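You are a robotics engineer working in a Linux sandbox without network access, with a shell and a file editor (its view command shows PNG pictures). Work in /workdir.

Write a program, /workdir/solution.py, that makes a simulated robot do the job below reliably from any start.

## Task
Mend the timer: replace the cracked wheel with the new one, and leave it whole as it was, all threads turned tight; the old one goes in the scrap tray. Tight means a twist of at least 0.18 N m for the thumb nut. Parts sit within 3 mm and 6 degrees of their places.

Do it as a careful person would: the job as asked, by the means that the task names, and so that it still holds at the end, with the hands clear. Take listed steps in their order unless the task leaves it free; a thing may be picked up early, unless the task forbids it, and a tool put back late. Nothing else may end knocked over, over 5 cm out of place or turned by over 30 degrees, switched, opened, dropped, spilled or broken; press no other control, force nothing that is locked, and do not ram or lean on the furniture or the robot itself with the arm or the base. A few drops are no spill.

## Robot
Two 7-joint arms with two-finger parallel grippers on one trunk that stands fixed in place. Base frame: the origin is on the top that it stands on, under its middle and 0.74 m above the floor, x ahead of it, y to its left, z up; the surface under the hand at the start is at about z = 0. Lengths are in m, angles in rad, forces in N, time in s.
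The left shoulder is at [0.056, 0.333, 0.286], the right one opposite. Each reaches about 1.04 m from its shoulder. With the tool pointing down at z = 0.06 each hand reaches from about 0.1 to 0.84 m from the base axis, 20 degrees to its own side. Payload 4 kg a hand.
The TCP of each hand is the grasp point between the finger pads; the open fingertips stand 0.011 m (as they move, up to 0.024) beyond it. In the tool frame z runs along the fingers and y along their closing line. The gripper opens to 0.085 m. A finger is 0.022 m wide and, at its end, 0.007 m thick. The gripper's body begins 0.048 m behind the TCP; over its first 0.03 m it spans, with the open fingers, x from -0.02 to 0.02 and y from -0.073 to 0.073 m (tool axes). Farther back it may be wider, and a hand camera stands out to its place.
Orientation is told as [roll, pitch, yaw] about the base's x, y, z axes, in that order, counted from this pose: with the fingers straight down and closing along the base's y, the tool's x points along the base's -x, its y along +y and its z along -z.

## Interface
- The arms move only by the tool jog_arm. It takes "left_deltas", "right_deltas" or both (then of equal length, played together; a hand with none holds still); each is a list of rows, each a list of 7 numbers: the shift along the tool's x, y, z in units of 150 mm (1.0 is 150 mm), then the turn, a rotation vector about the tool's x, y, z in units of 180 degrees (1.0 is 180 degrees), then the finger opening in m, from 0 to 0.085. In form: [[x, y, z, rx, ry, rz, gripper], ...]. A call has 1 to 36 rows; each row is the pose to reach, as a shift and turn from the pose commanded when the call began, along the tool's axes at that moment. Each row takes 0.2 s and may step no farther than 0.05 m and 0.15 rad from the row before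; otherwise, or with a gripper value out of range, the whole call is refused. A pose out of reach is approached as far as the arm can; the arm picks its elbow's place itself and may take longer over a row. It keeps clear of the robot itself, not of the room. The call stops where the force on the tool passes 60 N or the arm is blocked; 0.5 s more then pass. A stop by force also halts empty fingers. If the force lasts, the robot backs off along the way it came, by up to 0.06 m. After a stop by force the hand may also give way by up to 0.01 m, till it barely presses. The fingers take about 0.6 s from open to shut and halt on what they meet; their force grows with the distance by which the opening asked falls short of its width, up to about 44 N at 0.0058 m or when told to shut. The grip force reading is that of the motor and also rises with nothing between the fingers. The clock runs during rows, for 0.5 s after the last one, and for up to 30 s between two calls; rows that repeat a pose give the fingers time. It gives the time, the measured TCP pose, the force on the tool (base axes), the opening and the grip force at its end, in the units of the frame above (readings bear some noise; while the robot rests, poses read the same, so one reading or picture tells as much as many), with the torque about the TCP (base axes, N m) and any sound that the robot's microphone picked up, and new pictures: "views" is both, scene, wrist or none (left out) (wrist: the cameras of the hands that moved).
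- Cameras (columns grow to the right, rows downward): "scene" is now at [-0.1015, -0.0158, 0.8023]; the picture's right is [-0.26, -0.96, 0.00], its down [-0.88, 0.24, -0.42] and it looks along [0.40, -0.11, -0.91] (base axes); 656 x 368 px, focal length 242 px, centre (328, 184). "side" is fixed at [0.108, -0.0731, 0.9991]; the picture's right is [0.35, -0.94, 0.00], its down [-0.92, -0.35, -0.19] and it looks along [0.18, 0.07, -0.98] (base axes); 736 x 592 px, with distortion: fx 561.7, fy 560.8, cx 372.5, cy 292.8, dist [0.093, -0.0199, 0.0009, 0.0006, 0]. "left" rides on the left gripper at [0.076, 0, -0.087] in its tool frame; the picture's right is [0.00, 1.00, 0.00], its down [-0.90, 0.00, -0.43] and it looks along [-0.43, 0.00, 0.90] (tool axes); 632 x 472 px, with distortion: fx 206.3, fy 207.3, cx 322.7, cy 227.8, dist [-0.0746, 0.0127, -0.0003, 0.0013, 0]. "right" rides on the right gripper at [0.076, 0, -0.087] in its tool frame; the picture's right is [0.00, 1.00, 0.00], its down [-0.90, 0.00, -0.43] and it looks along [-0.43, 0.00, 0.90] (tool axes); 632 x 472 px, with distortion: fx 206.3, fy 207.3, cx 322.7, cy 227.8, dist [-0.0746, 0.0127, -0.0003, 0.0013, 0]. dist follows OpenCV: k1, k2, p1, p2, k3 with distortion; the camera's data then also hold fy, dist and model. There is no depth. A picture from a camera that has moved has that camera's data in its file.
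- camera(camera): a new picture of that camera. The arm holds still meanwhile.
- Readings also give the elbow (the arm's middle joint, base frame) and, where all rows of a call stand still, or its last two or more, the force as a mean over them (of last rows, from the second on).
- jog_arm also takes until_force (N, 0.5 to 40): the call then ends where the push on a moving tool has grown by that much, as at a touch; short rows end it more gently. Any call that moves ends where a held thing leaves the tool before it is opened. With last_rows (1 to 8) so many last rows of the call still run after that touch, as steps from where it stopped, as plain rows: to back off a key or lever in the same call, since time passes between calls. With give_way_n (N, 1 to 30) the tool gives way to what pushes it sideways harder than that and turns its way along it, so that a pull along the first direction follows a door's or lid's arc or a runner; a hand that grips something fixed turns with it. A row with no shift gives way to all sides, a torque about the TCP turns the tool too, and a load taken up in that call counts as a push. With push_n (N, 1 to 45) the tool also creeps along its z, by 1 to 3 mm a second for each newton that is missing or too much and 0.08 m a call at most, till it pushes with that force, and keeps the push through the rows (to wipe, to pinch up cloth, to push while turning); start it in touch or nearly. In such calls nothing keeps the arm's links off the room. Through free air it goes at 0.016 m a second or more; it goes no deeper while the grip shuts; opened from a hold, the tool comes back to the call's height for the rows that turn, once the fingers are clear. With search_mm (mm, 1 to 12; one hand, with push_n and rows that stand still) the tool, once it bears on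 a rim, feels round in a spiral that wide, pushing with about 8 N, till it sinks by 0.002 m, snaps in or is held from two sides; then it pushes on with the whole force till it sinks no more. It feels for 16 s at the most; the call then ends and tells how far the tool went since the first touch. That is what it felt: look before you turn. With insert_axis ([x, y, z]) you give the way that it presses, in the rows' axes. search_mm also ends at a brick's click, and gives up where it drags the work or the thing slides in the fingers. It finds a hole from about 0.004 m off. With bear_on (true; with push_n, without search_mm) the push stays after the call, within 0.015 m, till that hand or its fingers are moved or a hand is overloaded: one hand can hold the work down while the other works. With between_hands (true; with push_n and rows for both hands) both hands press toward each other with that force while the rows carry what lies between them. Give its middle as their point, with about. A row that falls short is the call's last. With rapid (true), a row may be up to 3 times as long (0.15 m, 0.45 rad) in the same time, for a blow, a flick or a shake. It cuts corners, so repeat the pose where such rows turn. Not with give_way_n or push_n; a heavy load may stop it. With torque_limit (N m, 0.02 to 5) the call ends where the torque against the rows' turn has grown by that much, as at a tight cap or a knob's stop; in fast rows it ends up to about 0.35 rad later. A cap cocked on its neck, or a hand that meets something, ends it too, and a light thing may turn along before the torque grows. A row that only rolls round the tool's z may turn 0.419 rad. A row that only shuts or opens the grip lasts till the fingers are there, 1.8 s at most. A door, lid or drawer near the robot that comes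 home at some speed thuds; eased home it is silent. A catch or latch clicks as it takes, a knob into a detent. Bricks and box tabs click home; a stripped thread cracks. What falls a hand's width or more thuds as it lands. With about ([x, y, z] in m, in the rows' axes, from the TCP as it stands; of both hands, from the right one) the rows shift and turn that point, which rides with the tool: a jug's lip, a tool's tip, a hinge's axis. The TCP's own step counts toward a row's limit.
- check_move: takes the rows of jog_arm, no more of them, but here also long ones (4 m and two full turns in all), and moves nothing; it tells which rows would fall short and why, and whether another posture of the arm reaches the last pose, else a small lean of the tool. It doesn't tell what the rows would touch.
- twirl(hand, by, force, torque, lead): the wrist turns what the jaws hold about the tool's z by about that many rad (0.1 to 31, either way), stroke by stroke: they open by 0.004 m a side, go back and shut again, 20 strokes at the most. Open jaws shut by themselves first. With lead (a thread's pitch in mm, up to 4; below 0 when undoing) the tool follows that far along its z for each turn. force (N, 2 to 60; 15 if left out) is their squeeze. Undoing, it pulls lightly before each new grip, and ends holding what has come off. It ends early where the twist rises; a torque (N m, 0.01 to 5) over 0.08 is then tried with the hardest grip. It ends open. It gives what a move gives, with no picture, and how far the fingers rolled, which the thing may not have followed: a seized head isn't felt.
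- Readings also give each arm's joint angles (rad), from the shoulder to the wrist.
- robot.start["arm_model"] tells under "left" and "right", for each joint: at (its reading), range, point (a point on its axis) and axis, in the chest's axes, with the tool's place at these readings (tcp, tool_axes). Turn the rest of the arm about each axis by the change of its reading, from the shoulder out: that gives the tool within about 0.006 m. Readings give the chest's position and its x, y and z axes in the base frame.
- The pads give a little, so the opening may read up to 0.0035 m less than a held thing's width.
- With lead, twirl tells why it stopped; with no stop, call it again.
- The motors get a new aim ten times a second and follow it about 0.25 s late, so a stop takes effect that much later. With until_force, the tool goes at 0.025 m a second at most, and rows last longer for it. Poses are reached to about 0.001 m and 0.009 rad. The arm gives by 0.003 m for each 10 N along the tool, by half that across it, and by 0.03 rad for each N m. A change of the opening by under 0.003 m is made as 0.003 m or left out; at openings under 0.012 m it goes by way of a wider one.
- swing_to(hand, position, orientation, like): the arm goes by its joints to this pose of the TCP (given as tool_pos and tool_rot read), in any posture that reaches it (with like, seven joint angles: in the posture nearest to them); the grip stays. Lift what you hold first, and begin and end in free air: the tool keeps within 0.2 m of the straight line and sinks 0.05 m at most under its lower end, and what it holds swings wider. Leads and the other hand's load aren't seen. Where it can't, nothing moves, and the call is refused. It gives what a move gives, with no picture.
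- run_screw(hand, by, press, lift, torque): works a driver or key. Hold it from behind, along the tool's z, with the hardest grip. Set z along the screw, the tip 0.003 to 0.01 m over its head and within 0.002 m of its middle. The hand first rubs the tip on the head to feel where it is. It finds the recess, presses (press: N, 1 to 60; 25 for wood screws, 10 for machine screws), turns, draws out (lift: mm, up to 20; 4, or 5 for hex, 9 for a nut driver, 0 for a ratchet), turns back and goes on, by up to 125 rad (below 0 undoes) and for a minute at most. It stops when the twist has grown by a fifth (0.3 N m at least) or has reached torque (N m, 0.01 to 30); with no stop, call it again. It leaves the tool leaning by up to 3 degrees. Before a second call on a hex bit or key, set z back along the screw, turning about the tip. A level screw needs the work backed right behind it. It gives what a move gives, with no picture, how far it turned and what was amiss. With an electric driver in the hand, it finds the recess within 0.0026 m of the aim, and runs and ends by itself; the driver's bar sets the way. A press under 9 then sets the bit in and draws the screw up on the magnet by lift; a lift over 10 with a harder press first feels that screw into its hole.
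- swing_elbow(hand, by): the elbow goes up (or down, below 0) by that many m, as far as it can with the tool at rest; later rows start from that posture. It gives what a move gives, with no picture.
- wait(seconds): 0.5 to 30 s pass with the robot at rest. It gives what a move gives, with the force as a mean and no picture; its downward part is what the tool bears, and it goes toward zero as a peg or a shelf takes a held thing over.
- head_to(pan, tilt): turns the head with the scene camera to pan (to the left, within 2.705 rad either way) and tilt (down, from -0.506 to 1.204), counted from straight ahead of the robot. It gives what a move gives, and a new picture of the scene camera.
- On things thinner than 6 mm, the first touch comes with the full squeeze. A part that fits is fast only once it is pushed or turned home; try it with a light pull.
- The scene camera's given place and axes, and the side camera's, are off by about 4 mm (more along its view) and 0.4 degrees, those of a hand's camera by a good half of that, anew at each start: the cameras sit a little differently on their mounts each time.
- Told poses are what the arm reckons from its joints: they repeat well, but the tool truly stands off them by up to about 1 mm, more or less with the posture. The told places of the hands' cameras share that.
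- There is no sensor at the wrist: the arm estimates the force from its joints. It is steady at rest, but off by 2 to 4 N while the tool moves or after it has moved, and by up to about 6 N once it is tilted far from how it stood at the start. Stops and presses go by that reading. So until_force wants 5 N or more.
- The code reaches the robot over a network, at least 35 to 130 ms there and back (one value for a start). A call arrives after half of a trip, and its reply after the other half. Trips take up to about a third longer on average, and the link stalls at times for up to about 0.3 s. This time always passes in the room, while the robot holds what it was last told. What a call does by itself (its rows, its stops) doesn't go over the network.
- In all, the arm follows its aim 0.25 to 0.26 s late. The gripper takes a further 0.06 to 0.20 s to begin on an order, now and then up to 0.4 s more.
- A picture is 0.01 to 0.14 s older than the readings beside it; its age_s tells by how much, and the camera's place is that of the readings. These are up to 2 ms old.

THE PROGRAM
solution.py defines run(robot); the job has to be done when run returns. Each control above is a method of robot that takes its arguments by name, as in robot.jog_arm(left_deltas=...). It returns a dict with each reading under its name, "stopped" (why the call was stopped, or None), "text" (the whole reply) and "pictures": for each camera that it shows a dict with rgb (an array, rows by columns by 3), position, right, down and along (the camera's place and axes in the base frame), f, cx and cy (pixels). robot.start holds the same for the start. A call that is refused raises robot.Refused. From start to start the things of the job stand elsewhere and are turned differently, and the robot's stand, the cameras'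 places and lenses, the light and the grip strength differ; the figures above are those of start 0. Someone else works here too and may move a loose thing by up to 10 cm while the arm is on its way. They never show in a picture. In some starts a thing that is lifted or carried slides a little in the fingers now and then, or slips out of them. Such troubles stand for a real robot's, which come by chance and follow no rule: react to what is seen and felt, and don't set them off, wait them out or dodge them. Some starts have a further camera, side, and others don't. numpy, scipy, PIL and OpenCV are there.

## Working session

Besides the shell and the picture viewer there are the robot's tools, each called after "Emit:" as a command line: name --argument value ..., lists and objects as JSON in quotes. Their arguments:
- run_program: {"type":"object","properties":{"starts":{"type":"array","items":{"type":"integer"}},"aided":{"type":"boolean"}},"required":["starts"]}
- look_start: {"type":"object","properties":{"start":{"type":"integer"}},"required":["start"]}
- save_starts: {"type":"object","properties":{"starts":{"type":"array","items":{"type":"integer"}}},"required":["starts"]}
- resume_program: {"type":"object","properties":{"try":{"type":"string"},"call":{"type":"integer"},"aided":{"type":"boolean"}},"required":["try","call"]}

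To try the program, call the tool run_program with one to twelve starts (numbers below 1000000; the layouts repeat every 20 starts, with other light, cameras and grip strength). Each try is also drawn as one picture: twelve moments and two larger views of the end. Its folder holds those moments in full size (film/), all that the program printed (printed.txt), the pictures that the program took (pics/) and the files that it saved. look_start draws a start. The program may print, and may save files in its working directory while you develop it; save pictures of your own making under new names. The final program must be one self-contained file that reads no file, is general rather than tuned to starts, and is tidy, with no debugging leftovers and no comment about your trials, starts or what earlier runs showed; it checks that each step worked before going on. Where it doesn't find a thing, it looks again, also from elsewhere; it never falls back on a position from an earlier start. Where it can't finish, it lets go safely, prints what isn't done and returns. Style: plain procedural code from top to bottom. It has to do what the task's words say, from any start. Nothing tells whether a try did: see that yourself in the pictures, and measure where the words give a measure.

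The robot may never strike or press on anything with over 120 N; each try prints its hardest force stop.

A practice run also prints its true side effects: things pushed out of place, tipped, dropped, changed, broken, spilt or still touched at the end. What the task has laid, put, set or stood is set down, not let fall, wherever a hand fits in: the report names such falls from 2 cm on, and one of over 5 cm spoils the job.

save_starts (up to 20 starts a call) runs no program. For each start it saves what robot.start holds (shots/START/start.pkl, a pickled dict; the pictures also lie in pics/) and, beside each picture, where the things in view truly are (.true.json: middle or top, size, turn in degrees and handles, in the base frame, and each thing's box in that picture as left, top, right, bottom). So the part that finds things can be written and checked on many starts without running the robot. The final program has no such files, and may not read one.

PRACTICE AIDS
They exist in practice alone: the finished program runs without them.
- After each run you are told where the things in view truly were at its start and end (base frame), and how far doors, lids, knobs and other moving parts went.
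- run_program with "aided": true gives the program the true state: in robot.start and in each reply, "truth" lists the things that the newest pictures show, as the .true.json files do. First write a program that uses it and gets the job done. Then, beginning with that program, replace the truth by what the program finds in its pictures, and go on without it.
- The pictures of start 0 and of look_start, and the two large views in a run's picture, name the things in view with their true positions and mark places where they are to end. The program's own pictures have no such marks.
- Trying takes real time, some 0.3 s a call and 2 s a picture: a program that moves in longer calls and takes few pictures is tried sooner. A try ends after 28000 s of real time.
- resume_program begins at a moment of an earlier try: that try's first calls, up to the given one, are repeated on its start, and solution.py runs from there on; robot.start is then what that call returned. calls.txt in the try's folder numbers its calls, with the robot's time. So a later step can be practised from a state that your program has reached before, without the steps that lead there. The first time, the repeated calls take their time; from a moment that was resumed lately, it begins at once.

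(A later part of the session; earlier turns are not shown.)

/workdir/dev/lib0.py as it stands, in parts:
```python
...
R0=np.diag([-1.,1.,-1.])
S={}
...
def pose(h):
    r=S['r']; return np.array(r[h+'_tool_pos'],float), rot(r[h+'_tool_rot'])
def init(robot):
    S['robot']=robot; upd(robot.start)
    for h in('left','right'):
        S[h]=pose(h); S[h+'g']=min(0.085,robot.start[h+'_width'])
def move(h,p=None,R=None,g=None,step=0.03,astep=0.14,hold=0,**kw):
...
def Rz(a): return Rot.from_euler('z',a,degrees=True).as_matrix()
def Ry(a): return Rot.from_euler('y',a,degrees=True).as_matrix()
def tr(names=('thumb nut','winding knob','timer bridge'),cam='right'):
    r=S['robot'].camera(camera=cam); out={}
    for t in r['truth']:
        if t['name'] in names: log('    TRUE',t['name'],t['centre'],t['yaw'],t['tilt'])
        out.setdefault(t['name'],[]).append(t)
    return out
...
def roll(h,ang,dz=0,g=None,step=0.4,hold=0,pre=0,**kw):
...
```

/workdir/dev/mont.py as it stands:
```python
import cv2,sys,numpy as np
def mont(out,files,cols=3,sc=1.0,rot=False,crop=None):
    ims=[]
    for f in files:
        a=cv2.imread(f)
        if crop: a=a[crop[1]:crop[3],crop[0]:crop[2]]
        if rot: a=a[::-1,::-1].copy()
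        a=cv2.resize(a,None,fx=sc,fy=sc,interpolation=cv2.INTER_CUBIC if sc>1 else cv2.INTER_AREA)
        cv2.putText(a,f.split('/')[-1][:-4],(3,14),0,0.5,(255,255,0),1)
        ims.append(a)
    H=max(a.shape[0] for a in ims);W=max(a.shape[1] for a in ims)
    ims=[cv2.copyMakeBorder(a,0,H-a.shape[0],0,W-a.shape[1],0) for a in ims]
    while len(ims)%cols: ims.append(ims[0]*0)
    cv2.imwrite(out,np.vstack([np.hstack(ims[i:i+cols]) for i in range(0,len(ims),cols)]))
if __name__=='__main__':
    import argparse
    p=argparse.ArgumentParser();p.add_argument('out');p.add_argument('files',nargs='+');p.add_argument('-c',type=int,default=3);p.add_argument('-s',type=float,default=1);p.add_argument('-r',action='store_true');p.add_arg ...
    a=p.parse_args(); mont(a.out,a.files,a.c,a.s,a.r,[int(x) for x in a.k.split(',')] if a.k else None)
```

```bash
cd /workdir; cut -c1-250 runs/005_start0/log.txt | sed 's/aim \[[^]]*\] //;s/aim None //;s/stop  \[\]//' | grep -v "timer bridge" | grep -v "0.18, 0.061" | head -110
```

```text
move right t 2.1 pos [0.2697, -0.0, 0.33] rot [0.0, 0.0, 0.0] F [1.9, 2.0, 0.8] M [-0.17, 0.16, 0.06] w 0.0853 gf 0.1 
move left t 4.1 pos [0.2713, 0.2555, 0.297] rot [0.0, -0.001, 0.003] F [-0.6, -1.7, -0.3] M [0.28, -0.09, 0.15] w 0.0 gf 35.7 
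move left t 6.0 pos [0.2514, 0.1547, 0.1769] rot [-0.616, 0.524, -0.169] F [-0.5, -3.9, -1.5] M [0.23, 0.12, -0.21] w 0.0 gf 35.6 
move left t 7.5 pos [0.2512, 0.1552, 0.0873] rot [-0.616, 0.524, -0.169] F [0.7, -4.4, -0.1] M [0.48, 0.21, -0.47] w 0.0 gf 35.4 
move left t 9.6 pos [0.2518, 0.1551, 0.0785] rot [-0.615, 0.522, -0.167] F [0.4, -3.8, -0.3] M [0.19, 0.11, -0.29] w 0.0 gf 35.4 stop stopped in row 7 (left hand): the force on the tool changed by as much as was asked; the c [
move right t 11.9 pos [0.2399, 0.0997, 0.1391] rot [0.0, 0.005, 0.96] F [-0.3, -0.3, 0.5] M [-0.01, -0.12, 0.0] w 0.0484 gf 0.0 
move right t 13.6 pos [0.2401, 0.0994, 0.0812] rot [0.0, 0.004, 0.958] F [-0.6, 1.0, 0.3] M [-0.14, -0.37, 0.07] w 0.0484 gf 0.1 
 left t 13.6 pos [0.2518, 0.1553, 0.0785] rot [-0.615, 0.522, -0.167] F [0.2, -3.8, -0.6] M [0.19, 0.12, -0.3] w 0.0 gf 35.0 
move left t 15.5 pos [0.2518, 0.1554, 0.0784] rot [-0.618, 0.524, -0.169] F [-0.2, -2.9, 8.1] M [0.11, 0.13, -0.29] w 0.0 gf 35.5 
move left t 17.2 pos [0.2518, 0.1555, 0.0782] rot [-0.623, 0.524, -0.171] F [-0.3, -2.0, 17.0] M [0.06, 0.18, -0.29] w 0.0 gf 35.4 
move left t 19.0 pos [0.2519, 0.1556, 0.078] rot [-0.628, 0.524, -0.175] F [-0.5, -1.5, 26.2] M [0.01, 0.19, -0.3] w 0.0 gf 35.5 
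move right t 20.9 pos [0.2398, 0.0998, 0.0821] rot [0.0, 0.002, 0.958] F [-0.8, 1.0, -0.4] M [0.0, -0.38, -0.01] w 0.034 gf 43.6 
move right t 21.8 pos [0.2399, 0.0998, 0.0821] rot [0.0, 0.002, 0.958] F [-0.3, 2.5, -5.6] M [-0.02, -0.4, -0.03] w 0.0344 gf 43.3 
    left t 21.8 pos [0.2519, 0.1556, 0.078] rot [-0.628, 0.524, -0.175] F [-0.2, -1.4, 26.0] M [0.0, 0.22, -0.31] w 0.0 gf 35.4 
move right t 22.8 pos [0.2399, 0.0998, 0.0822] rot [0.0, 0.002, 0.958] F [-0.1, 3.3, -12.0] M [0.0, -0.42, -0.04] w 0.0344 gf 44.1 
    left t 22.8 pos [0.2519, 0.1556, 0.078] rot [-0.628, 0.524, -0.175] F [-0.4, -1.3, 26.0] M [-0.02, 0.22, -0.3] w 0.0 gf 34.7 
move right t 23.7 pos [0.2399, 0.0998, 0.0822] rot [0.0, 0.002, 0.958] F [0.3, 4.1, -17.1] M [0.05, -0.41, -0.04] w 0.0344 gf 44.1 
    left t 23.7 pos [0.2519, 0.1556, 0.078] rot [-0.628, 0.524, -0.175] F [-0.2, -1.2, 26.2] M [-0.01, 0.22, -0.29] w 0.0 gf 35.5 
move right t 24.7 pos [0.2399, 0.0997, 0.0822] rot [0.003, 0.004, 0.957] F [0.7, 5.6, -21.8] M [0.09, -0.35, -0.05] w 0.0344 gf 43.9 
    left t 24.7 pos [0.2519, 0.1556, 0.078] rot [-0.628, 0.524, -0.175] F [-0.4, -1.2, 26.2] M [-0.02, 0.21, -0.26] w 0.0 gf 34.9 
move right t 25.6 pos [0.2403, 0.1017, 0.0959] rot [-0.002, -0.002, 0.96] F [-0.5, 1.1, 0.4] M [-0.37, -0.13, 0.05] w 0.0344 gf 43.3 stop  ['heard: pop']
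    left t 25.6 pos [0.2519, 0.1556, 0.078] rot [-0.628, 0.524, -0.175] F [-0.3, -1.0, 26.5] M [0.01, 0.2, -0.27] w 0.0 gf 35.4 stop  ['heard: pop']
move right t 27.0 pos [0.2397, 0.0999, 0.1303] rot [0.0, 0.002, 0.958] F [0.4, 0.7, -1.5] M [-0.01, -0.06, -0.1] w 0.0344 gf 43.9 
    TRUE winding knob [0.24, 0.1, 0.114] -90.0 0
    TRUE token timer chassis [0.24, 0.1, 0.034] -90.0 0
move left t 29.0 pos [0.2524, 0.1557, 0.0974] rot [-0.614, 0.52, -0.165] F [-0.3, -3.0, -1.8] M [0.14, 0.22, -0.27] w 0.0 gf 34.7 
move left t 30.5 pos [0.2716, 0.2553, 0.1773] rot [-0.616, 0.52, -0.165] F [0.4, -3.8, -2.9] M [0.05, 0.28, -0.28] w 0.0 gf 35.3 
move left t 33.6 pos [0.35, 0.5502, 0.3299] rot [0.0, -0.002, 0.0] F [-0.9, -1.2, -0.4] M [0.03, -0.22, -0.01] w 0.0 gf 35.9 
move right t 35.5 pos [0.2405, 0.1001, 0.1298] rot [0.0, 0.002, -0.002] F [1.3, 1.8, -2.5] M [-0.22, -0.01, 0.02] w 0.0344 gf 44.0 
    TRUE thumb nut [0.24, 0.02, 0.061] -90.0 0
    TRUE winding knob [0.241, 0.1, 0.114] -145.0 0
move right t 37.6 pos [0.2399, 0.27, 0.1299] rot [0.0, 0.0, 0.0] F [0.2, -0.9, -1.3] M [0.14, -0.21, -0.08] w 0.0344 gf 44.1 
move right t 39.3 pos [0.2399, 0.2696, 0.0342] rot [0.0, 0.0, 0.0] F [1.5, -0.4, 0.0] M [0.0, -0.08, -0.11] w 0.0344 gf 43.7 
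move right t 42.4 pos [0.2404, 0.2702, 0.0272] rot [0.0, 0.0, 0.0] F [0.1, 0.5, 1.7] M [-0.05, -0.2, -0.05] w 0.0344 gf 43.6 stop stopped in row 13 (right hand): the force on the tool changed by as much as was asked; the []
move right t 43.4 pos [0.2403, 0.2701, 0.027] rot [0.0, 0.0, 0.0] F [-0.2, 0.6, 0.7] M [-0.02, -0.23, -0.05] w 0.05 gf 0.1 
move right t 44.7 pos [0.2394, 0.2692, 0.1195] rot [0.0, 0.002, 0.0] F [1.3, 1.5, -2.5] M [-0.09, -0.08, 0.01] w 0.05 gf 0.1 
    TRUE thumb nut [0.24, 0.02, 0.061] -90.0 0
    TRUE winding knob [0.24, 0.27, 0.011] -145.0 0
move right t 47.1 pos [0.2402, 0.0195, 0.1197] rot [0.003, 0.0, 0.0] F [-1.0, 2.1, -0.2] M [-0.29, -0.29, 0.04] w 0.036 gf 0.0 
move right t 48.5 pos [0.2397, 0.0193, 0.081] rot [0.0, 0.002, 0.002] F [-0.8, 0.9, -0.1] M [-0.04, -0.19, 0.08] w 0.036 gf 0.0 
    TRUE thumb nut [0.24, 0.02, 0.061] -90.0 0
    TRUE winding knob [0.24, 0.27, 0.011] -145.0 0
roll right t 49.5 pos [0.2401, 0.0195, 0.0805] rot [0.0, 0.0, 0.698] F [-0.3, -0.2, -1.6] M [0.21, -0.24, 0.0] w 0.036 gf 0.1 
roll right t 53.8 pos [0.2395, 0.0199, 0.0807] rot [-0.002, -0.002, 2.791] F [0.4, 1.9, -1.4] M [-0.17, -0.25, 0.1] w 0.036 gf 0.1 
move right t 54.9 pos [0.2396, 0.0197, 0.0808] rot [-0.002, -0.002, 2.791] F [0.5, 2.4, -1.4] M [-0.33, -0.12, 0.13] w 0.0248 gf 43.9 
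roll right t 58.5 pos [0.2396, 0.0198, 0.0814] rot [-0.002, -0.003, 0.7] F [-0.4, 1.2, -0.7] M [-0.36, 0.0, 0.19] w 0.0248 gf 43.4 
move right t 59.2 pos [0.2396, 0.0198, 0.0814] rot [-0.002, -0.006, 0.698] F [0.4, 3.8, -9.4] M [-0.28, 0.02, 0.2] w 0.0248 gf 44.5 
    TRUE thumb nut [0.24, 0.02, 0.062] 149.0 0
    TRUE token timer chassis [0.24, 0.1, 0.034] -90.0 0
move right t 60.0 pos [0.2396, 0.0198, 0.0814] rot [-0.002, -0.005, 0.696] F [-0.2, 1.7, -0.9] M [-0.31, 0.04, 0.18] w 0.0248 gf 43.6 
roll right t 64.3 pos [0.2394, 0.0197, 0.0816] rot [-0.004, 0.002, 2.789] F [1.0, 0.1, -0.9] M [0.0, -0.14, -0.02] w 0.0356 gf 0.0 
move right t 65.4 pos [0.2393, 0.0196, 0.0815] rot [-0.002, 0.002, 2.791] F [1.4, -0.9, -1.1] M [0.21, -0.02, 0.08] w 0.0256 gf 43.5 
roll right t 69.2 pos [0.2397, 0.0197, 0.0822] rot [0.0, -0.002, 0.702] F [-0.9, 0.2, -1.5] M [-0.05, -0.31, 0.08] w 0.0256 gf 43.8 
move right t 69.9 pos [0.2397, 0.0197, 0.0822] rot [0.0, 0.0, 0.7] F [0.6, 1.6, -9.6] M [0.09, -0.14, 0.07] w 0.0256 gf 43.8 
    TRUE thumb nut [0.24, 0.179, 0.061] -90.0 0
    TRUE thumb nut [0.24, 0.019, 0.062] 29.0 0
    TRUE token timer chassis [0.24, 0.099, 0.034] -90.0 0
move right t 70.7 pos [0.2397, 0.0197, 0.0822] rot [0.0, 0.0, 0.7] F [0.7, -0.8, -1.4] M [0.14, -0.05, 0.07] w 0.0256 gf 43.6 
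roll right t 75.2 pos [0.2397, 0.0189, 0.0815] rot [0.002, 0.0, 2.791] F [0.3, -0.9, 0.1] M [0.22, -0.04, -0.15] w 0.0364 gf 0.2 
move right t 76.3 pos [0.2396, 0.0194, 0.083] rot [-0.002, 0.0, 2.791] F [0.0, -0.6, 0.3] M [0.27, -0.34, -0.04] w 0.026 gf 44.2 
roll right t 80.0 pos [0.2397, 0.0196, 0.0836] rot [-0.002, -0.002, 0.702] F [0.4, -1.2, 1.0] M [-0.11, -0.14, 0.03] w 0.026 gf 44.3 
move right t 80.9 pos [0.2397, 0.0196, 0.0836] rot [-0.002, -0.002, 0.698] F [0.9, 0.9, -7.3] M [-0.01, -0.08, 0.02] w 0.026 gf 44.5 
    TRUE thumb nut [0.24, 0.179, 0.061] -90.0 0
    TRUE thumb nut [0.24, 0.019, 0.063] -91.0 0
    TRUE token timer chassis [0.24, 0.099, 0.034] -90.0 0
move right t 81.8 pos [0.2397, 0.0196, 0.0836] rot [-0.002, -0.002, 0.698] F [0.7, -0.1, -1.4] M [-0.01, -0.01, 0.01] w 0.026 gf 44.3 
roll right t 86.0 pos [0.2393, 0.0198, 0.0834] rot [-0.002, 0.001, 2.785] F [1.6, 0.7, -0.7] M [-0.1, 0.17, 0.06] w 0.0356 gf 0.0 
move right t 87.2 pos [0.2391, 0.0195, 0.083] rot [0.0, 0.003, 2.794] F [2.6, 1.1, 0.2] M [-0.15, 0.24, -0.01] w 0.0248 gf 43.9 
roll right t 90.8 pos [0.2399, 0.0195, 0.0837] rot [0.0, -0.003, 0.7] F [-0.6, -1.7, -0.8] M [-0.05, -0.17, -0.01] w 0.0248 gf 43.8 
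move right t 91.6 pos [0.2399, 0.0195, 0.0837] rot [0.0, -0.003, 0.7] F [1.0, 2.0, -8.9] M [-0.14, -0.15, 0.09] w 0.0248 gf 43.6 
    TRUE thumb nut [0.24, 0.179, 0.061] -90.0 0
    TRUE thumb nut [0.239, 0.019, 0.064] 148.0 0
    TRUE token timer chassis [0.24, 0.099, 0.034] -90.0 0
move right t 92.4 pos [0.2399, 0.0196, 0.0837] rot [0.0, -0.003, 0.7] F [0.8, 0.4, -0.7] M [-0.18, -0.12, 0.1] w 0.0248 gf 44.0 
roll right t 96.7 pos [0.2397, 0.0195, 0.084] rot [0.002, 0.003, 2.789] F [1.4, -0.1, 0.3] M [-0.04, 0.02, 0.06] w 0.0356 gf 0.2 
move right t 97.9 pos [0.2397, 0.0191, 0.0842] rot [0.004, 0.003, 2.791] F [0.6, -0.7, 0.7] M [-0.27, 0.1, 0.05] w 0.0256 gf 44.3 
roll right t 101.5 pos [0.2392, 0.0189, 0.0848] rot [-0.002, -0.002, 0.702] F [0.9, -2.4, -0.3] M [-0.31, 0.17, 0.08] w 0.0256 gf 43.7 
move right t 102.2 pos [0.2392, 0.0189, 0.0848] rot [-0.002, -0.002, 0.7] F [1.3, -1.1, -5.2] M [-0.3, 0.14, 0.09] w 0.0256 gf 43.7 
    TRUE thumb nut [0.24, 0.179, 0.061] -90.0 0
    TRUE thumb nut [0.239, 0.019, 0.064] 29.0 0
    TRUE token timer chassis [0.24, 0.099, 0.034] -90.0 0
move right t 103.0 pos [0.2392, 0.0189, 0.0848] rot [-0.004, -0.002, 0.7] F [1.0, -2.1, -0.3] M [-0.37, 0.13, 0.07] w 0.0256 gf 44.0 
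roll right t 107.4 pos [0.2393, 0.0198, 0.0843] rot [0.0, -0.004, 2.792] F [0.7, 0.6, -1.2] M [0.01, 0.01, 0.11] w 0.0364 gf 0.1 
move right t 108.8 pos [0.2392, 0.0191, 0.0845] rot [0.002, -0.003, 2.789] F [0.2, -2.6, -0.9] M [0.0, -0.07, -0.04] w 0.026 gf 43.9 
roll right t 112.4 pos [0.2401, 0.0193, 0.0852] rot [0.0, 0.002, 0.702] F [-1.1, 1.1, -2.0] M [-0.18, -0.3, 0.07] w 0.026 gf 43.4 
move right t 113.1 pos [0.2401, 0.0193, 0.0852] rot [0.0, 0.002, 0.698] F [-0.1, 3.2, -10.2] M [-0.09, -0.23, 0.03] w 0.026 gf 43.5 
    TRUE thumb nut [0.24, 0.179, 0.061] -90.0 0
    TRUE thumb nut [0.24, 0.019, 0.065] -91.0 0
    TRUE token timer chassis [0.24, 0.099, 0.034] -90.0 0
move right t 113.9 pos [0.2401, 0.0193, 0.0852] rot [0.0, 0.002, 0.698] F [0.0, 1.3, -1.9] M [-0.13, -0.17, 0.04] w 0.026 gf 43.9 
roll right t 118.4 pos [0.2393, 0.0201, 0.0861] rot [-0.002, -0.004, 2.786] F [0.6, 1.9, -1.2] M [-0.16, -0.18, 0.07] w 0.0369 gf 0.1 
move right t 119.5 pos [0.2401, 0.0189, 0.0848] rot [0.002, -0.004, 2.787] F [0.8, 0.3, -1.7] M [-0.34, -0.07, -0.06] w 0.0248 gf 43.5 
roll right t 123.2 pos [0.2397, 0.0188, 0.0855] rot [-0.002, 0.002, 0.702] F [-2.2, -2.3, -0.8] M [0.0, -0.19, 0.05] w 0.0248 gf 43.9 
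move right t 124.0 pos [0.2398, 0.0188, 0.0855] rot [0.0, 0.001, 0.698] F [-0.6, 1.0, -9.3] M [0.06, -0.23, 0.1] w 0.0248 gf 44.1 
    TRUE thumb nut [0.24, 0.179, 0.061] -90.0 0
    TRUE thumb nut [0.24, 0.019, 0.066] 148.0 0
    TRUE token timer chassis [0.24, 0.099, 0.034] -90.0 0
move right t 124.8 pos [0.2397, 0.0188, 0.0855] rot [-0.002, 0.002, 0.696] F [-1.2, -0.7, -0.8] M [0.02, -0.23, 0.09] w 0.0248 gf 43.8 
roll right t 129.0 pos [0.2396, 0.0201, 0.0864] rot [-0.005, -0.004, 2.791] F [-0.2, -0.2, -0.8] M [0.14, -0.25, 0.05] w 0.0356 gf 0.0 
move right t 130.0 pos [0.2396, 0.019, 0.0865] rot [0.007, -0.003, 2.791] F [0.6, -1.2, 1.4] M [-0.23, -0.04, 0.09] w 0.0256 gf 43.1 
roll right t 133.6 pos [0.2401, 0.0191, 0.0872] rot [-0.002, -0.003, 0.694] F [1.2, -2.9, -0.5] M [-0.12, -0.22, 0.1] w 0.0256 gf 44.0 
move right t 134.3 pos [0.2401, 0.0191, 0.0872] rot [0.0, -0.002, 0.696] F [1.0, -0.2, -8.1] M [-0.02, 0.02, 0.13] w 0.0256 gf 43.9 
    TRUE thumb nut [0.24, 0.179, 0.061] -90.0 0
    TRUE thumb nut [0.24, 0.019, 0.066] 29.0 0
    TRUE token timer chassis [0.24, 0.099, 0.034] -90.0 0
move right t 135.1 pos [0.2401, 0.0191, 0.0872] rot [-0.002, -0.002, 0.695] F [2.0, -1.3, -1.7] M [-0.01, 0.07, 0.13] w 0.0256 gf 44.2 
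roll right t 139.3 pos [0.2392, 0.0199, 0.0863] rot [0.0, 0.002, 2.786] F [2.0, 0.6, -1.7] M [-0.05, 0.11, 0.08] w 0.0364 gf 0.0 
move right t 140.3 pos [0.2398, 0.019, 0.0861] rot [0.002, 0.002, 2.787] F [0.3, -2.7, -0.1] M [0.23, 0.19, -0.06] w 0.026 gf 43.7 
roll right t 143.9 pos [0.2401, 0.0189, 0.0869] rot [0.0, -0.004, 0.696] F [0.5, 0.1, -0.9] M [-0.32, -0.24, 0.04] w 0.0256 gf 44.0 
move right t 144.6 pos [0.2401, 0.0189, 0.0869] rot [-0.001, -0.002, 0.694] F [3.2, 2.6, -9.0] M [-0.35, -0.27, 0.05] w 0.0256 gf 43.7 
```

```bash
cd /workdir; tail -16 runs/005_start0/log.txt | cut -c1-250 | sed 's/aim \[[^]]*\] //;s/aim None //;s/stop  \[\]//' ; python3 dev/mont.py v/a.png $(ls runs/005_start0/pics/*_right.png | tail -3) -c 3 -s 2 -k 170,160,480,400
```

```text
    TRUE thumb nut [0.24, 0.179, 0.061] -90.0 0
    TRUE thumb nut [0.24, 0.019, 0.067] -92.0 0
    TRUE token timer chassis [0.24, 0.099, 0.034] -90.0 0
move right t 145.4 pos [0.2401, 0.0189, 0.0869] rot [0.0, -0.002, 0.694] F [3.3, 1.4, -0.9] M [-0.38, -0.25, 0.04] w 0.0256 gf 44.5 
roll right t 149.6 pos [0.2396, 0.0198, 0.088] rot [-0.002, -0.004, 2.789] F [1.2, -0.6, -0.2] M [0.29, -0.02, 0.03] w 0.0369 gf 0.0 
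move right t 150.5 pos [0.2394, 0.0191, 0.0869] rot [0.0, -0.004, 2.789] F [0.8, -3.0, 1.1] M [0.16, 0.02, 0.15] w 0.0248 gf 43.7 
roll right t 154.1 pos [0.2405, 0.0199, 0.0886] rot [0.0, 0.002, 0.698] F [2.1, 0.4, -1.7] M [-0.26, -0.11, 0.03] w 0.0248 gf 43.4 
move right t 154.9 pos [0.239, 0.0203, 0.0914] rot [0.0, 0.002, 0.697] F [0.4, 1.2, -1.4] M [-0.22, -0.12, 0.11] w 0.0248 gf 43.5 
    TRUE thumb nut [0.24, 0.179, 0.061] -90.0 0
    TRUE thumb nut [0.239, 0.02, 0.071] 148.0 0
    TRUE token timer chassis [0.24, 0.099, 0.034] -90.0 0
move right t 155.7 pos [0.2397, 0.0196, 0.1211] rot [-0.002, 0.002, 0.697] F [2.7, 0.4, -2.9] M [-0.16, 0.33, -0.08] w 0.0248 gf 43.6 
    TRUE timer bridge [0.24, 0.099, 0.05] -90.0 0
    TRUE thumb nut [0.24, 0.179, 0.061] -90.0 0
    TRUE thumb nut [0.239, 0.019, 0.101] 148.0 0
    TRUE winding knob [0.24, 0.27, 0.011] -145.0 0
```

View /workdir/v/a.png

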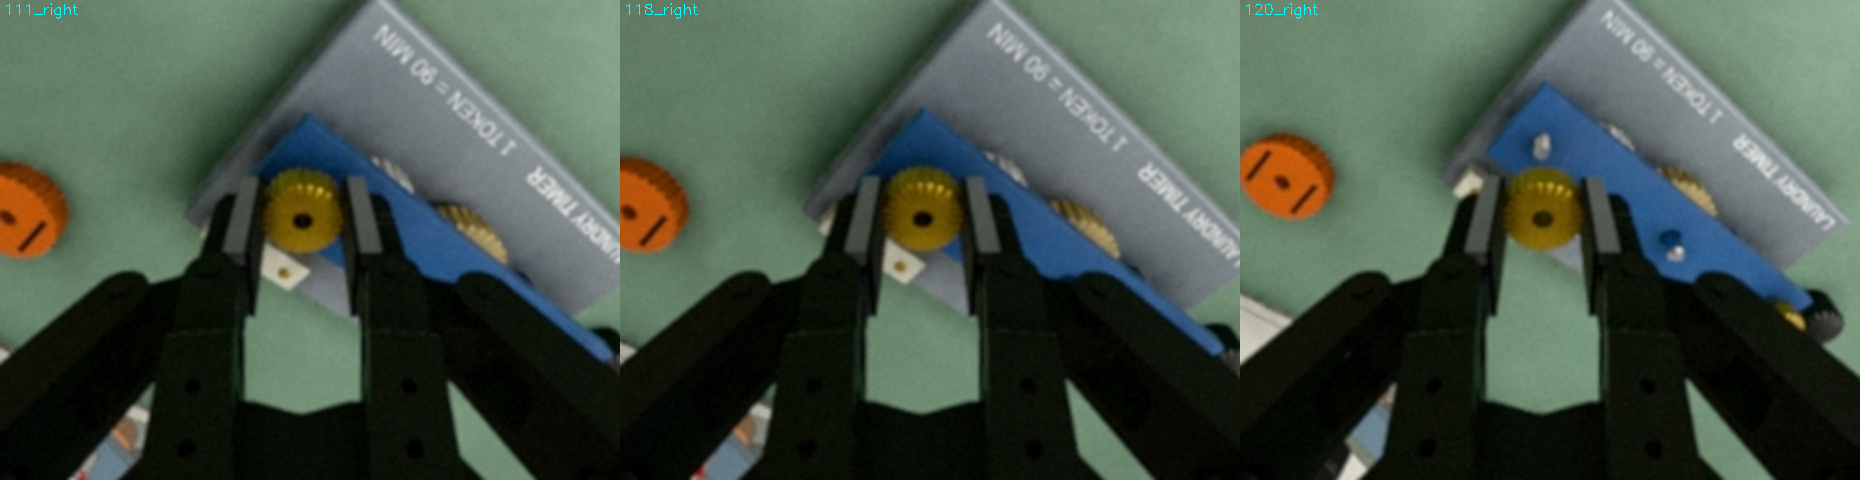

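```bash
cd /workdir; tail -3 runs/005_start0/calls.txt; cat > dev/e5.py <<'E'
def unscrew(h,p):
    z=0.081
    move(h,p+[0,0,0.12],g=0.036)
    move(h,p+[0,0,z],step=0.01)
    A=np.radians(240)
    roll(h,np.radians(40))
    for i in range(25):
        roll(h,-A,g=0.036,pre=2)
        move(h,g=0.0)
        roll(h,A,dz=0.001*240/360); z+=0.001*240/360
        if i<8: continue
        z0=pose(h)[0][2]
        move(h,p+[0,0,z+0.003]); tr(('thumb nut','token timer chassis'))
        if pose(h)[0][2]-z0>0.002: break
        move(h,p+[0,0,z])
    move(h,p+[0,0,0.12]); tr()
def park(h,p,z,g):
    move(h,[p[0],p[1],0.125],R0)
    move(h,[p[0],p[1],z+0.008],step=0.02)
    move(h,[p[0],p[1],z-0.01],step=0.001,until_force=5)
    move(h,g=g)
    move(h,[p[0],p[1],0.06]); tr(())
    move(h,[p[0],p[1],0.125]); tr(ALL)
ALL=('thumb nut','winding knob','timer bridge','cracked wheel','new wheel','token timer chassis','timer gear','ratchet gear')
def run(robot):
    init(robot); h='right'; S['rightg']=0.0; S[h]=(np.array([0.24,0.02,0.12]),Rz(40)@R0)
    c=np.array([0.24,0.0993,0])
    park(h,[0.24,-0.06],0.027,0.04)
    unscrew(h,c+[0,0.08,0])
    park(h,[0.17,-0.06],0.027,0.04)
    Rm=Rz(-90)@R0
    move(h,c+[0,0,0.12],Rm,g=0.065); tr(ALL)
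    move(h,c+[0,0,0.0685],step=0.01); tr(())
    move(h,g=0.0); tr(ALL)
    for z in (0.07,0.074,0.08,0.09,0.12):
        move(h,c+[0,0,z],step=0.004); tr(ALL)
    p=np.array([0.38,0.16,0])
    move(h,p+[0,0,0.12]); tr(())
    move(h,p+[0,0,0.03],step=0.02)
    move(h,p+[0,0,0.01],step=0.001,until_force=5); tr(ALL)
    move(h,g=0.06)
    move(h,p+[0,0,0.06]); tr(ALL)
    move(h,p+[0,0,0.12]); tr(())
    move(h,c+[0,0,0.10],g=0.075); tr(ALL)
    move(h,c+[0,0,0.10],R0); tr(())
    move(h,c+[0,0,0.08],Rz(0)@Ry(-35)@R0); tr(())
    move(h,c+[0,0,0.10],R0)
    move(h,c+[0,0,0.10],Rm)
    move(h,c+[0,0,0.054],step=0.01); tr(())
    move(h,g=0.0); tr(ALL)
    for z in (0.056,0.058,0.062,0.07,0.08,0.12):
        move(h,c+[0,0,z],step=0.004); tr(('cracked wheel','token timer chassis','timer gear','ratchet gear'))
    p=np.array([0.27,-0.23,0])
    move(h,p+[0,0,0.12]); tr(())
    move(h,p+[0,0,0.036],step=0.02)
    move(h,p+[0,0,0.01],step=0.001,until_force=5); tr(ALL)
    move(h,g=0.062)
    move(h,p+[0,0,0.12]); tr(ALL)
    move(h,c+[0,0,0.10],R0,g=0.085); tr(())
    move(h,c+[0,0,0.08],Rz(0)@Ry(-35)@R0); tr(())
    move(h,c+[0,0,0.10],R0)
E
cat dev/lib0.py dev/e5.py > solution.py
```

```text
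94 154.9 s camera
95 155.7 s jog_arm
96 155.7 s camera
```

Emit:
resume_program --try "005_start0" --call 95 --aided true

```text
start 0: the program ran to its end; ended at 338 s after 119 calls; force stops 0; side effects: none; picture: runs/006_start0/film.png
truly, at the start (base frame, m): timer bridge middle [0.24, 0.1, 0.05], turned -90.0 degrees; ratchet gear middle [0.24, 0.145, 0.037], turned -90.0 degrees; new wheel middle [0.372, -0.067, 0.007], turned 174.0 degrees; timer gear middle [0.24, 0.053, 0.037], turned -90.0 degrees; thumb nut middle [0.24, 0.18, 0.061], turned -90.0 degrees; thumb nut middle [0.24, 0.02, 0.061], turned -90.0 degrees; winding knob middle [0.24, 0.1, 0.066], turned -90.0 degrees; cracked wheel middle [0.24, 0.1, 0.037], turned -90.0 degrees; meter scrap top [0.27, -0.23, 0.004], turned -90.0 degrees; leaflet middle [0.586, 0.009, 0.133], turned -87.0 degrees; scrap tray middle [0.27, -0.23, 0.015], turned -90.0 degrees; token timer chassis middle [0.24, 0.1, 0.034], turned -90.0 degrees
truly, at the end (base frame, m): timer bridge middle [0.38, 0.16, 0.004], turned -90.0 degrees; ratchet gear middle [0.24, 0.144, 0.037], turned -90.0 degrees; new wheel middle [0.372, -0.067, 0.007], turned 174.0 degrees; timer gear middle [0.24, 0.052, 0.037], turned -90.0 degrees; thumb nut middle [0.17, -0.06, 0.007], turned 110.0 degrees; thumb nut middle [0.239, -0.061, 0.007], turned 108.0 degrees; winding knob middle [0.24, 0.27, 0.011], turned -145.0 degrees; cracked wheel middle [0.27, -0.23, 0.011], turned -90.0 degrees; meter scrap top [0.27, -0.23, 0.004], turned -90.0 degrees; token timer chassis middle [0.24, 0.099, 0.034], turned -90.0 degrees; scrap tray middle [0.27, -0.23, 0.015], turned -90.0 degrees; leaflet middle [0.586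, 0.009, 0.133], turned -87.0 degrees; repairs book middle [0.6, 0.62, 0.007], turned -10.0 degrees
```

```bash
cd /workdir; cat > dev/lg <<'E'
#!/bin/bash
cut -c1-300 | sed 's/aim \[[^]]*\] //;s/aim None //;s/stop  \[\]//;s/stopped in row //;s/the force on the tool changed by as much as was asked; the/touch/;s/ right t / /;s/ rot \[[^]]*\]//'
E
chmod +x dev/lg; grep -n "" runs/006_start0/log.txt | dev/lg | awk 'NR>55' | grep -v "thumb nut\|winding\|new wheel\|gear\|chassis"; ls runs/006_start0/pics/*_right.png | wc -l;  python3 dev/mont.py v/a.png $(ls runs/006_start0/pics/*_right.png | tail -29 | sed -n '1p;3p;8p;11p;12p;13p;14p;15p;16p;17p;23p;25p;27p;28p;29p') -c 4 -s 1 -k 70,40,570,400
```

```text
58:move 269.0 pos [0.2408, 0.1792, 0.1207] F [-0.1, 0.7, -2.4] M [-0.01, -0.11, 0.08] w 0.0248 gf 44.0 
59:    TRUE timer bridge [0.24, 0.099, 0.05] -90.0 0
63:move 271.4 pos [0.1703, -0.06, 0.1254] F [0.1, 0.6, -1.7] M [-0.11, -0.02, 0.05] w 0.0248 gf 43.6 
64:move 273.0 pos [0.1696, -0.06, 0.0352] F [0.8, 0.4, -1.3] M [-0.01, 0.03, 0.24] w 0.0248 gf 44.3 
65:move 275.5 pos [0.1703, -0.0598, 0.0277] F [0.5, -0.5, 0.7] M [-0.07, -0.11, 0.16] w 0.0248 gf 43.7 stop 10 (right hand): touch []
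66:move 276.6 pos [0.1703, -0.0598, 0.0276] F [0.6, -0.2, 0.3] M [-0.07, -0.1, 0.16] w 0.04 gf 0.1 
67:move 277.6 pos [0.1697, -0.0598, 0.06] F [1.1, 0.9, -0.4] M [-0.07, -0.07, 0.04] w 0.04 gf 0.1 
68:move 278.8 pos [0.1693, -0.06, 0.1255] F [1.8, 0.6, -2.2] M [-0.04, 0.27, 0.07] w 0.04 gf 0.1 
69:    TRUE timer bridge [0.24, 0.099, 0.05] -90.0 0
76:    TRUE cracked wheel [0.24, 0.099, 0.037] -90.0 0
78:move 281.8 pos [0.2398, 0.0999, 0.1199] F [-1.4, -0.4, 0.1] M [-0.01, -0.36, -0.04] w 0.0648 gf 0.0 
79:    TRUE timer bridge [0.24, 0.099, 0.05] -90.0 0
86:    TRUE cracked wheel [0.24, 0.099, 0.037] -90.0 0
88:move 283.6 pos [0.24, 0.099, 0.0681] F [-0.4, 1.1, 1.1] M [-0.17, -0.3, 0.01] w 0.0648 gf 0.1 
89:move 285.3 pos [0.24, 0.0989, 0.068] F [-0.2, 1.4, 1.6] M [-0.04, -0.28, 0.06] w 0.04 gf 44.0 
90:    TRUE timer bridge [0.24, 0.099, 0.05] -90.0 1
97:    TRUE cracked wheel [0.24, 0.099, 0.037] -90.0 0
99:move 286.1 pos [0.24, 0.0998, 0.0697] F [0.2, 1.3, -1.1] M [-0.18, -0.14, 0.07] w 0.04 gf 44.1 
100:    TRUE timer bridge [0.24, 0.1, 0.052] -90.0 1
107:    TRUE cracked wheel [0.24, 0.099, 0.037] -90.0 0
109:move 286.9 pos [0.2399, 0.0993, 0.0734] F [0.7, 1.7, -2.6] M [-0.23, 0.03, 0.14] w 0.04 gf 44.0 
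110:    TRUE timer bridge [0.24, 0.099, 0.055] -90.0 1
117:    TRUE cracked wheel [0.24, 0.099, 0.037] -90.0 0
119:move 287.9 pos [0.2405, 0.0995, 0.08] F [0.9, 0.0, -2.6] M [-0.1, -0.08, 0.07] w 0.04 gf 43.6 
120:    TRUE timer bridge [0.24, 0.1, 0.062] -90.0 1
127:    TRUE cracked wheel [0.24, 0.099, 0.037] -90.0 0
129:move 289.1 pos [0.2401, 0.0993, 0.09] F [1.1, 1.3, -4.0] M [-0.12, 0.17, 0.11] w 0.04 gf 44.1 
130:    TRUE timer bridge [0.24, 0.099, 0.072] -90.0 1
137:    TRUE cracked wheel [0.24, 0.099, 0.037] -90.0 0
139:move 291.3 pos [0.24, 0.0997, 0.12] F [1.9, 0.6, -4.6] M [-0.05, 0.24, 0.03] w 0.04 gf 43.8 
140:    TRUE timer bridge [0.24, 0.1, 0.102] -90.0 1
147:    TRUE cracked wheel [0.24, 0.099, 0.037] -90.0 0
149:move 293.3 pos [0.3804, 0.1598, 0.1197] F [1.3, 0.0, -1.7] M [-0.29, 0.11, 0.18] w 0.04 gf 44.0 
150:move 294.9 pos [0.3805, 0.16, 0.0296] F [0.2, 1.8, -1.5] M [-0.1, -0.15, 0.2] w 0.04 gf 43.2 
151:move 297.5 pos [0.3802, 0.1598, 0.0224] F [0.4, 0.9, 1.4] M [-0.01, -0.23, 0.23] w 0.04 gf 44.0 stop 10 (right hand): touch []
152:    TRUE timer bridge [0.38, 0.16, 0.004] -90.0 0
159:    TRUE cracked wheel [0.24, 0.099, 0.037] -90.0 0
161:move 298.5 pos [0.3803, 0.1598, 0.0224] F [0.5, 1.1, 1.3] M [-0.02, -0.23, 0.23] w 0.0608 gf 0.1 
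162:move 299.4 pos [0.3798, 0.1604, 0.0604] F [-0.4, 0.9, -2.5] M [0.02, -0.16, 0.06] w 0.0608 gf 0.0 
163:    TRUE timer bridge [0.38, 0.16, 0.004] -90.0 0
170:    TRUE cracked wheel [0.24, 0.099, 0.037] -90.0 0
172:move 300.5 pos [0.3795, 0.1596, 0.1202] F [-0.5, 1.1, -0.3] M [-0.15, -0.22, 0.08] w 0.0604 gf 0.0 
173:move 302.2 pos [0.2399, 0.0993, 0.1004] F [1.1, 2.2, -0.4] M [-0.05, 0.07, -0.15] w 0.0756 gf 0.1 
174:    TRUE timer bridge [0.38, 0.16, 0.004] -90.0 0
181:    TRUE cracked wheel [0.24, 0.099, 0.037] -90.0 0
183:move 305.2 pos [0.2404, 0.0994, 0.1001] F [0.5, 1.7, -1.4] M [-0.31, -0.2, 0.12] w 0.0756 gf 0.1 
184:move 306.9 pos [0.24, 0.1002, 0.0802] F [-1.2, 1.5, 0.1] M [0.09, -0.18, 0.07] w 0.0756 gf 0.0 
185:move 308.6 pos [0.2397, 0.0995, 0.1002] F [0.9, 1.9, -1.2] M [-0.23, -0.15, 0.04] w 0.0756 gf 0.0 
186:move 311.5 pos [0.2398, 0.0997, 0.1008] F [0.0, 1.2, -1.8] M [-0.23, -0.12, -0.04] w 0.0756 gf 0.0 
187:move 313.1 pos [0.24, 0.0995, 0.0539] F [1.1, 0.2, -0.3] M [0.01, 0.09, 0.14] w 0.0756 gf 0.1 
188:move 314.8 pos [0.2401, 0.0994, 0.054] F [1.2, 0.3, 0.0] M [-0.11, 0.1, 0.14] w 0.052 gf 44.0 
189:    TRUE timer bridge [0.38, 0.16, 0.004] -90.0 0
196:    TRUE cracked wheel [0.24, 0.099, 0.037] -90.0 1
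198:move 315.6 pos [0.2397, 0.0995, 0.056] F [1.4, 0.3, -1.8] M [-0.06, 0.03, -0.02] w 0.052 gf 43.9 
201:    TRUE cracked wheel [0.24, 0.099, 0.039] -90.0 1
203:move 316.4 pos [0.2397, 0.0997, 0.0581] F [1.4, -0.8, -1.8] M [0.16, 0.04, 0.0] w 0.052 gf 43.8 
206:    TRUE cracked wheel [0.24, 0.099, 0.041] -90.0 1
208:move 317.2 pos [0.24, 0.0994, 0.062] F [0.4, 0.8, -3.5] M [-0.02, -0.1, 0.02] w 0.052 gf 44.0 
211:    TRUE cracked wheel [0.24, 0.099, 0.045] -90.0 1
213:move 318.4 pos [0.2401, 0.0993, 0.07] F [0.8, 0.3, -1.6] M [-0.14, -0.31, 0.01] w 0.052 gf 44.2 
216:    TRUE cracked wheel [0.24, 0.099, 0.053] -90.0 1
218:move 319.6 pos [0.2399, 0.0992, 0.0806] F [1.6, 0.2, -2.7] M [0.05, 0.14, 0.16] w 0.052 gf 43.6 
221:    TRUE cracked wheel [0.24, 0.099, 0.064] -90.0 1
223:move 322.2 pos [0.2402, 0.0992, 0.1203] F [0.5, 0.7, -2.9] M [-0.15, -0.13, 0.17] w 0.052 gf 43.7 
226:    TRUE cracked wheel [0.24, 0.099, 0.104] -90.0 1
228:move 325.2 pos [0.2689, -0.23, 0.12] F [1.7, 3.2, -1.3] M [-0.36, 0.13, 0.17] w 0.052 gf 43.8 
229:move 327.1 pos [0.2704, -0.2296, 0.036] F [-0.1, 0.5, -1.9] M [-0.15, -0.27, 0.14] w 0.052 gf 43.3 
230:move 329.7 pos [0.2701, -0.2295, 0.0283] F [0.1, 1.3, -0.5] M [-0.04, -0.11, 0.04] w 0.052 gf 43.9 stop 10 (right hand): touch []
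231:    TRUE timer bridge [0.38, 0.16, 0.004] -90.0 0
238:    TRUE cracked wheel [0.27, -0.23, 0.012] -90.0 1
240:move 330.7 pos [0.2701, -0.2295, 0.0283] F [0.0, 1.4, -0.3] M [-0.05, -0.12, 0.04] w 0.0616 gf 0.0 
241:move 332.1 pos [0.2696, -0.2301, 0.1199] F [0.2, -0.8, -0.8] M [0.12, -0.11, 0.04] w 0.0616 gf 0.1 
242:    TRUE timer bridge [0.38, 0.16, 0.004] -90.0 0
249:    TRUE cracked wheel [0.27, -0.23, 0.011] -90.0 0
251:move 335.1 pos [0.2396, 0.0998, 0.1001] F [1.0, -0.1, -0.3] M [0.01, 0.06, 0.02] w 0.0853 gf 0.0 
252:move 336.7 pos [0.2403, 0.0987, 0.0804] F [-1.2, 1.1, -0.5] M [-0.03, -0.48, 0.08] w 0.0853 gf 0.1 
253:move 338.3 pos [0.2391, 0.099, 0.1005] F [1.9, -0.4, -2.5] M [0.09, -0.05, -0.08] w 0.0853 gf 0.1 
35
```

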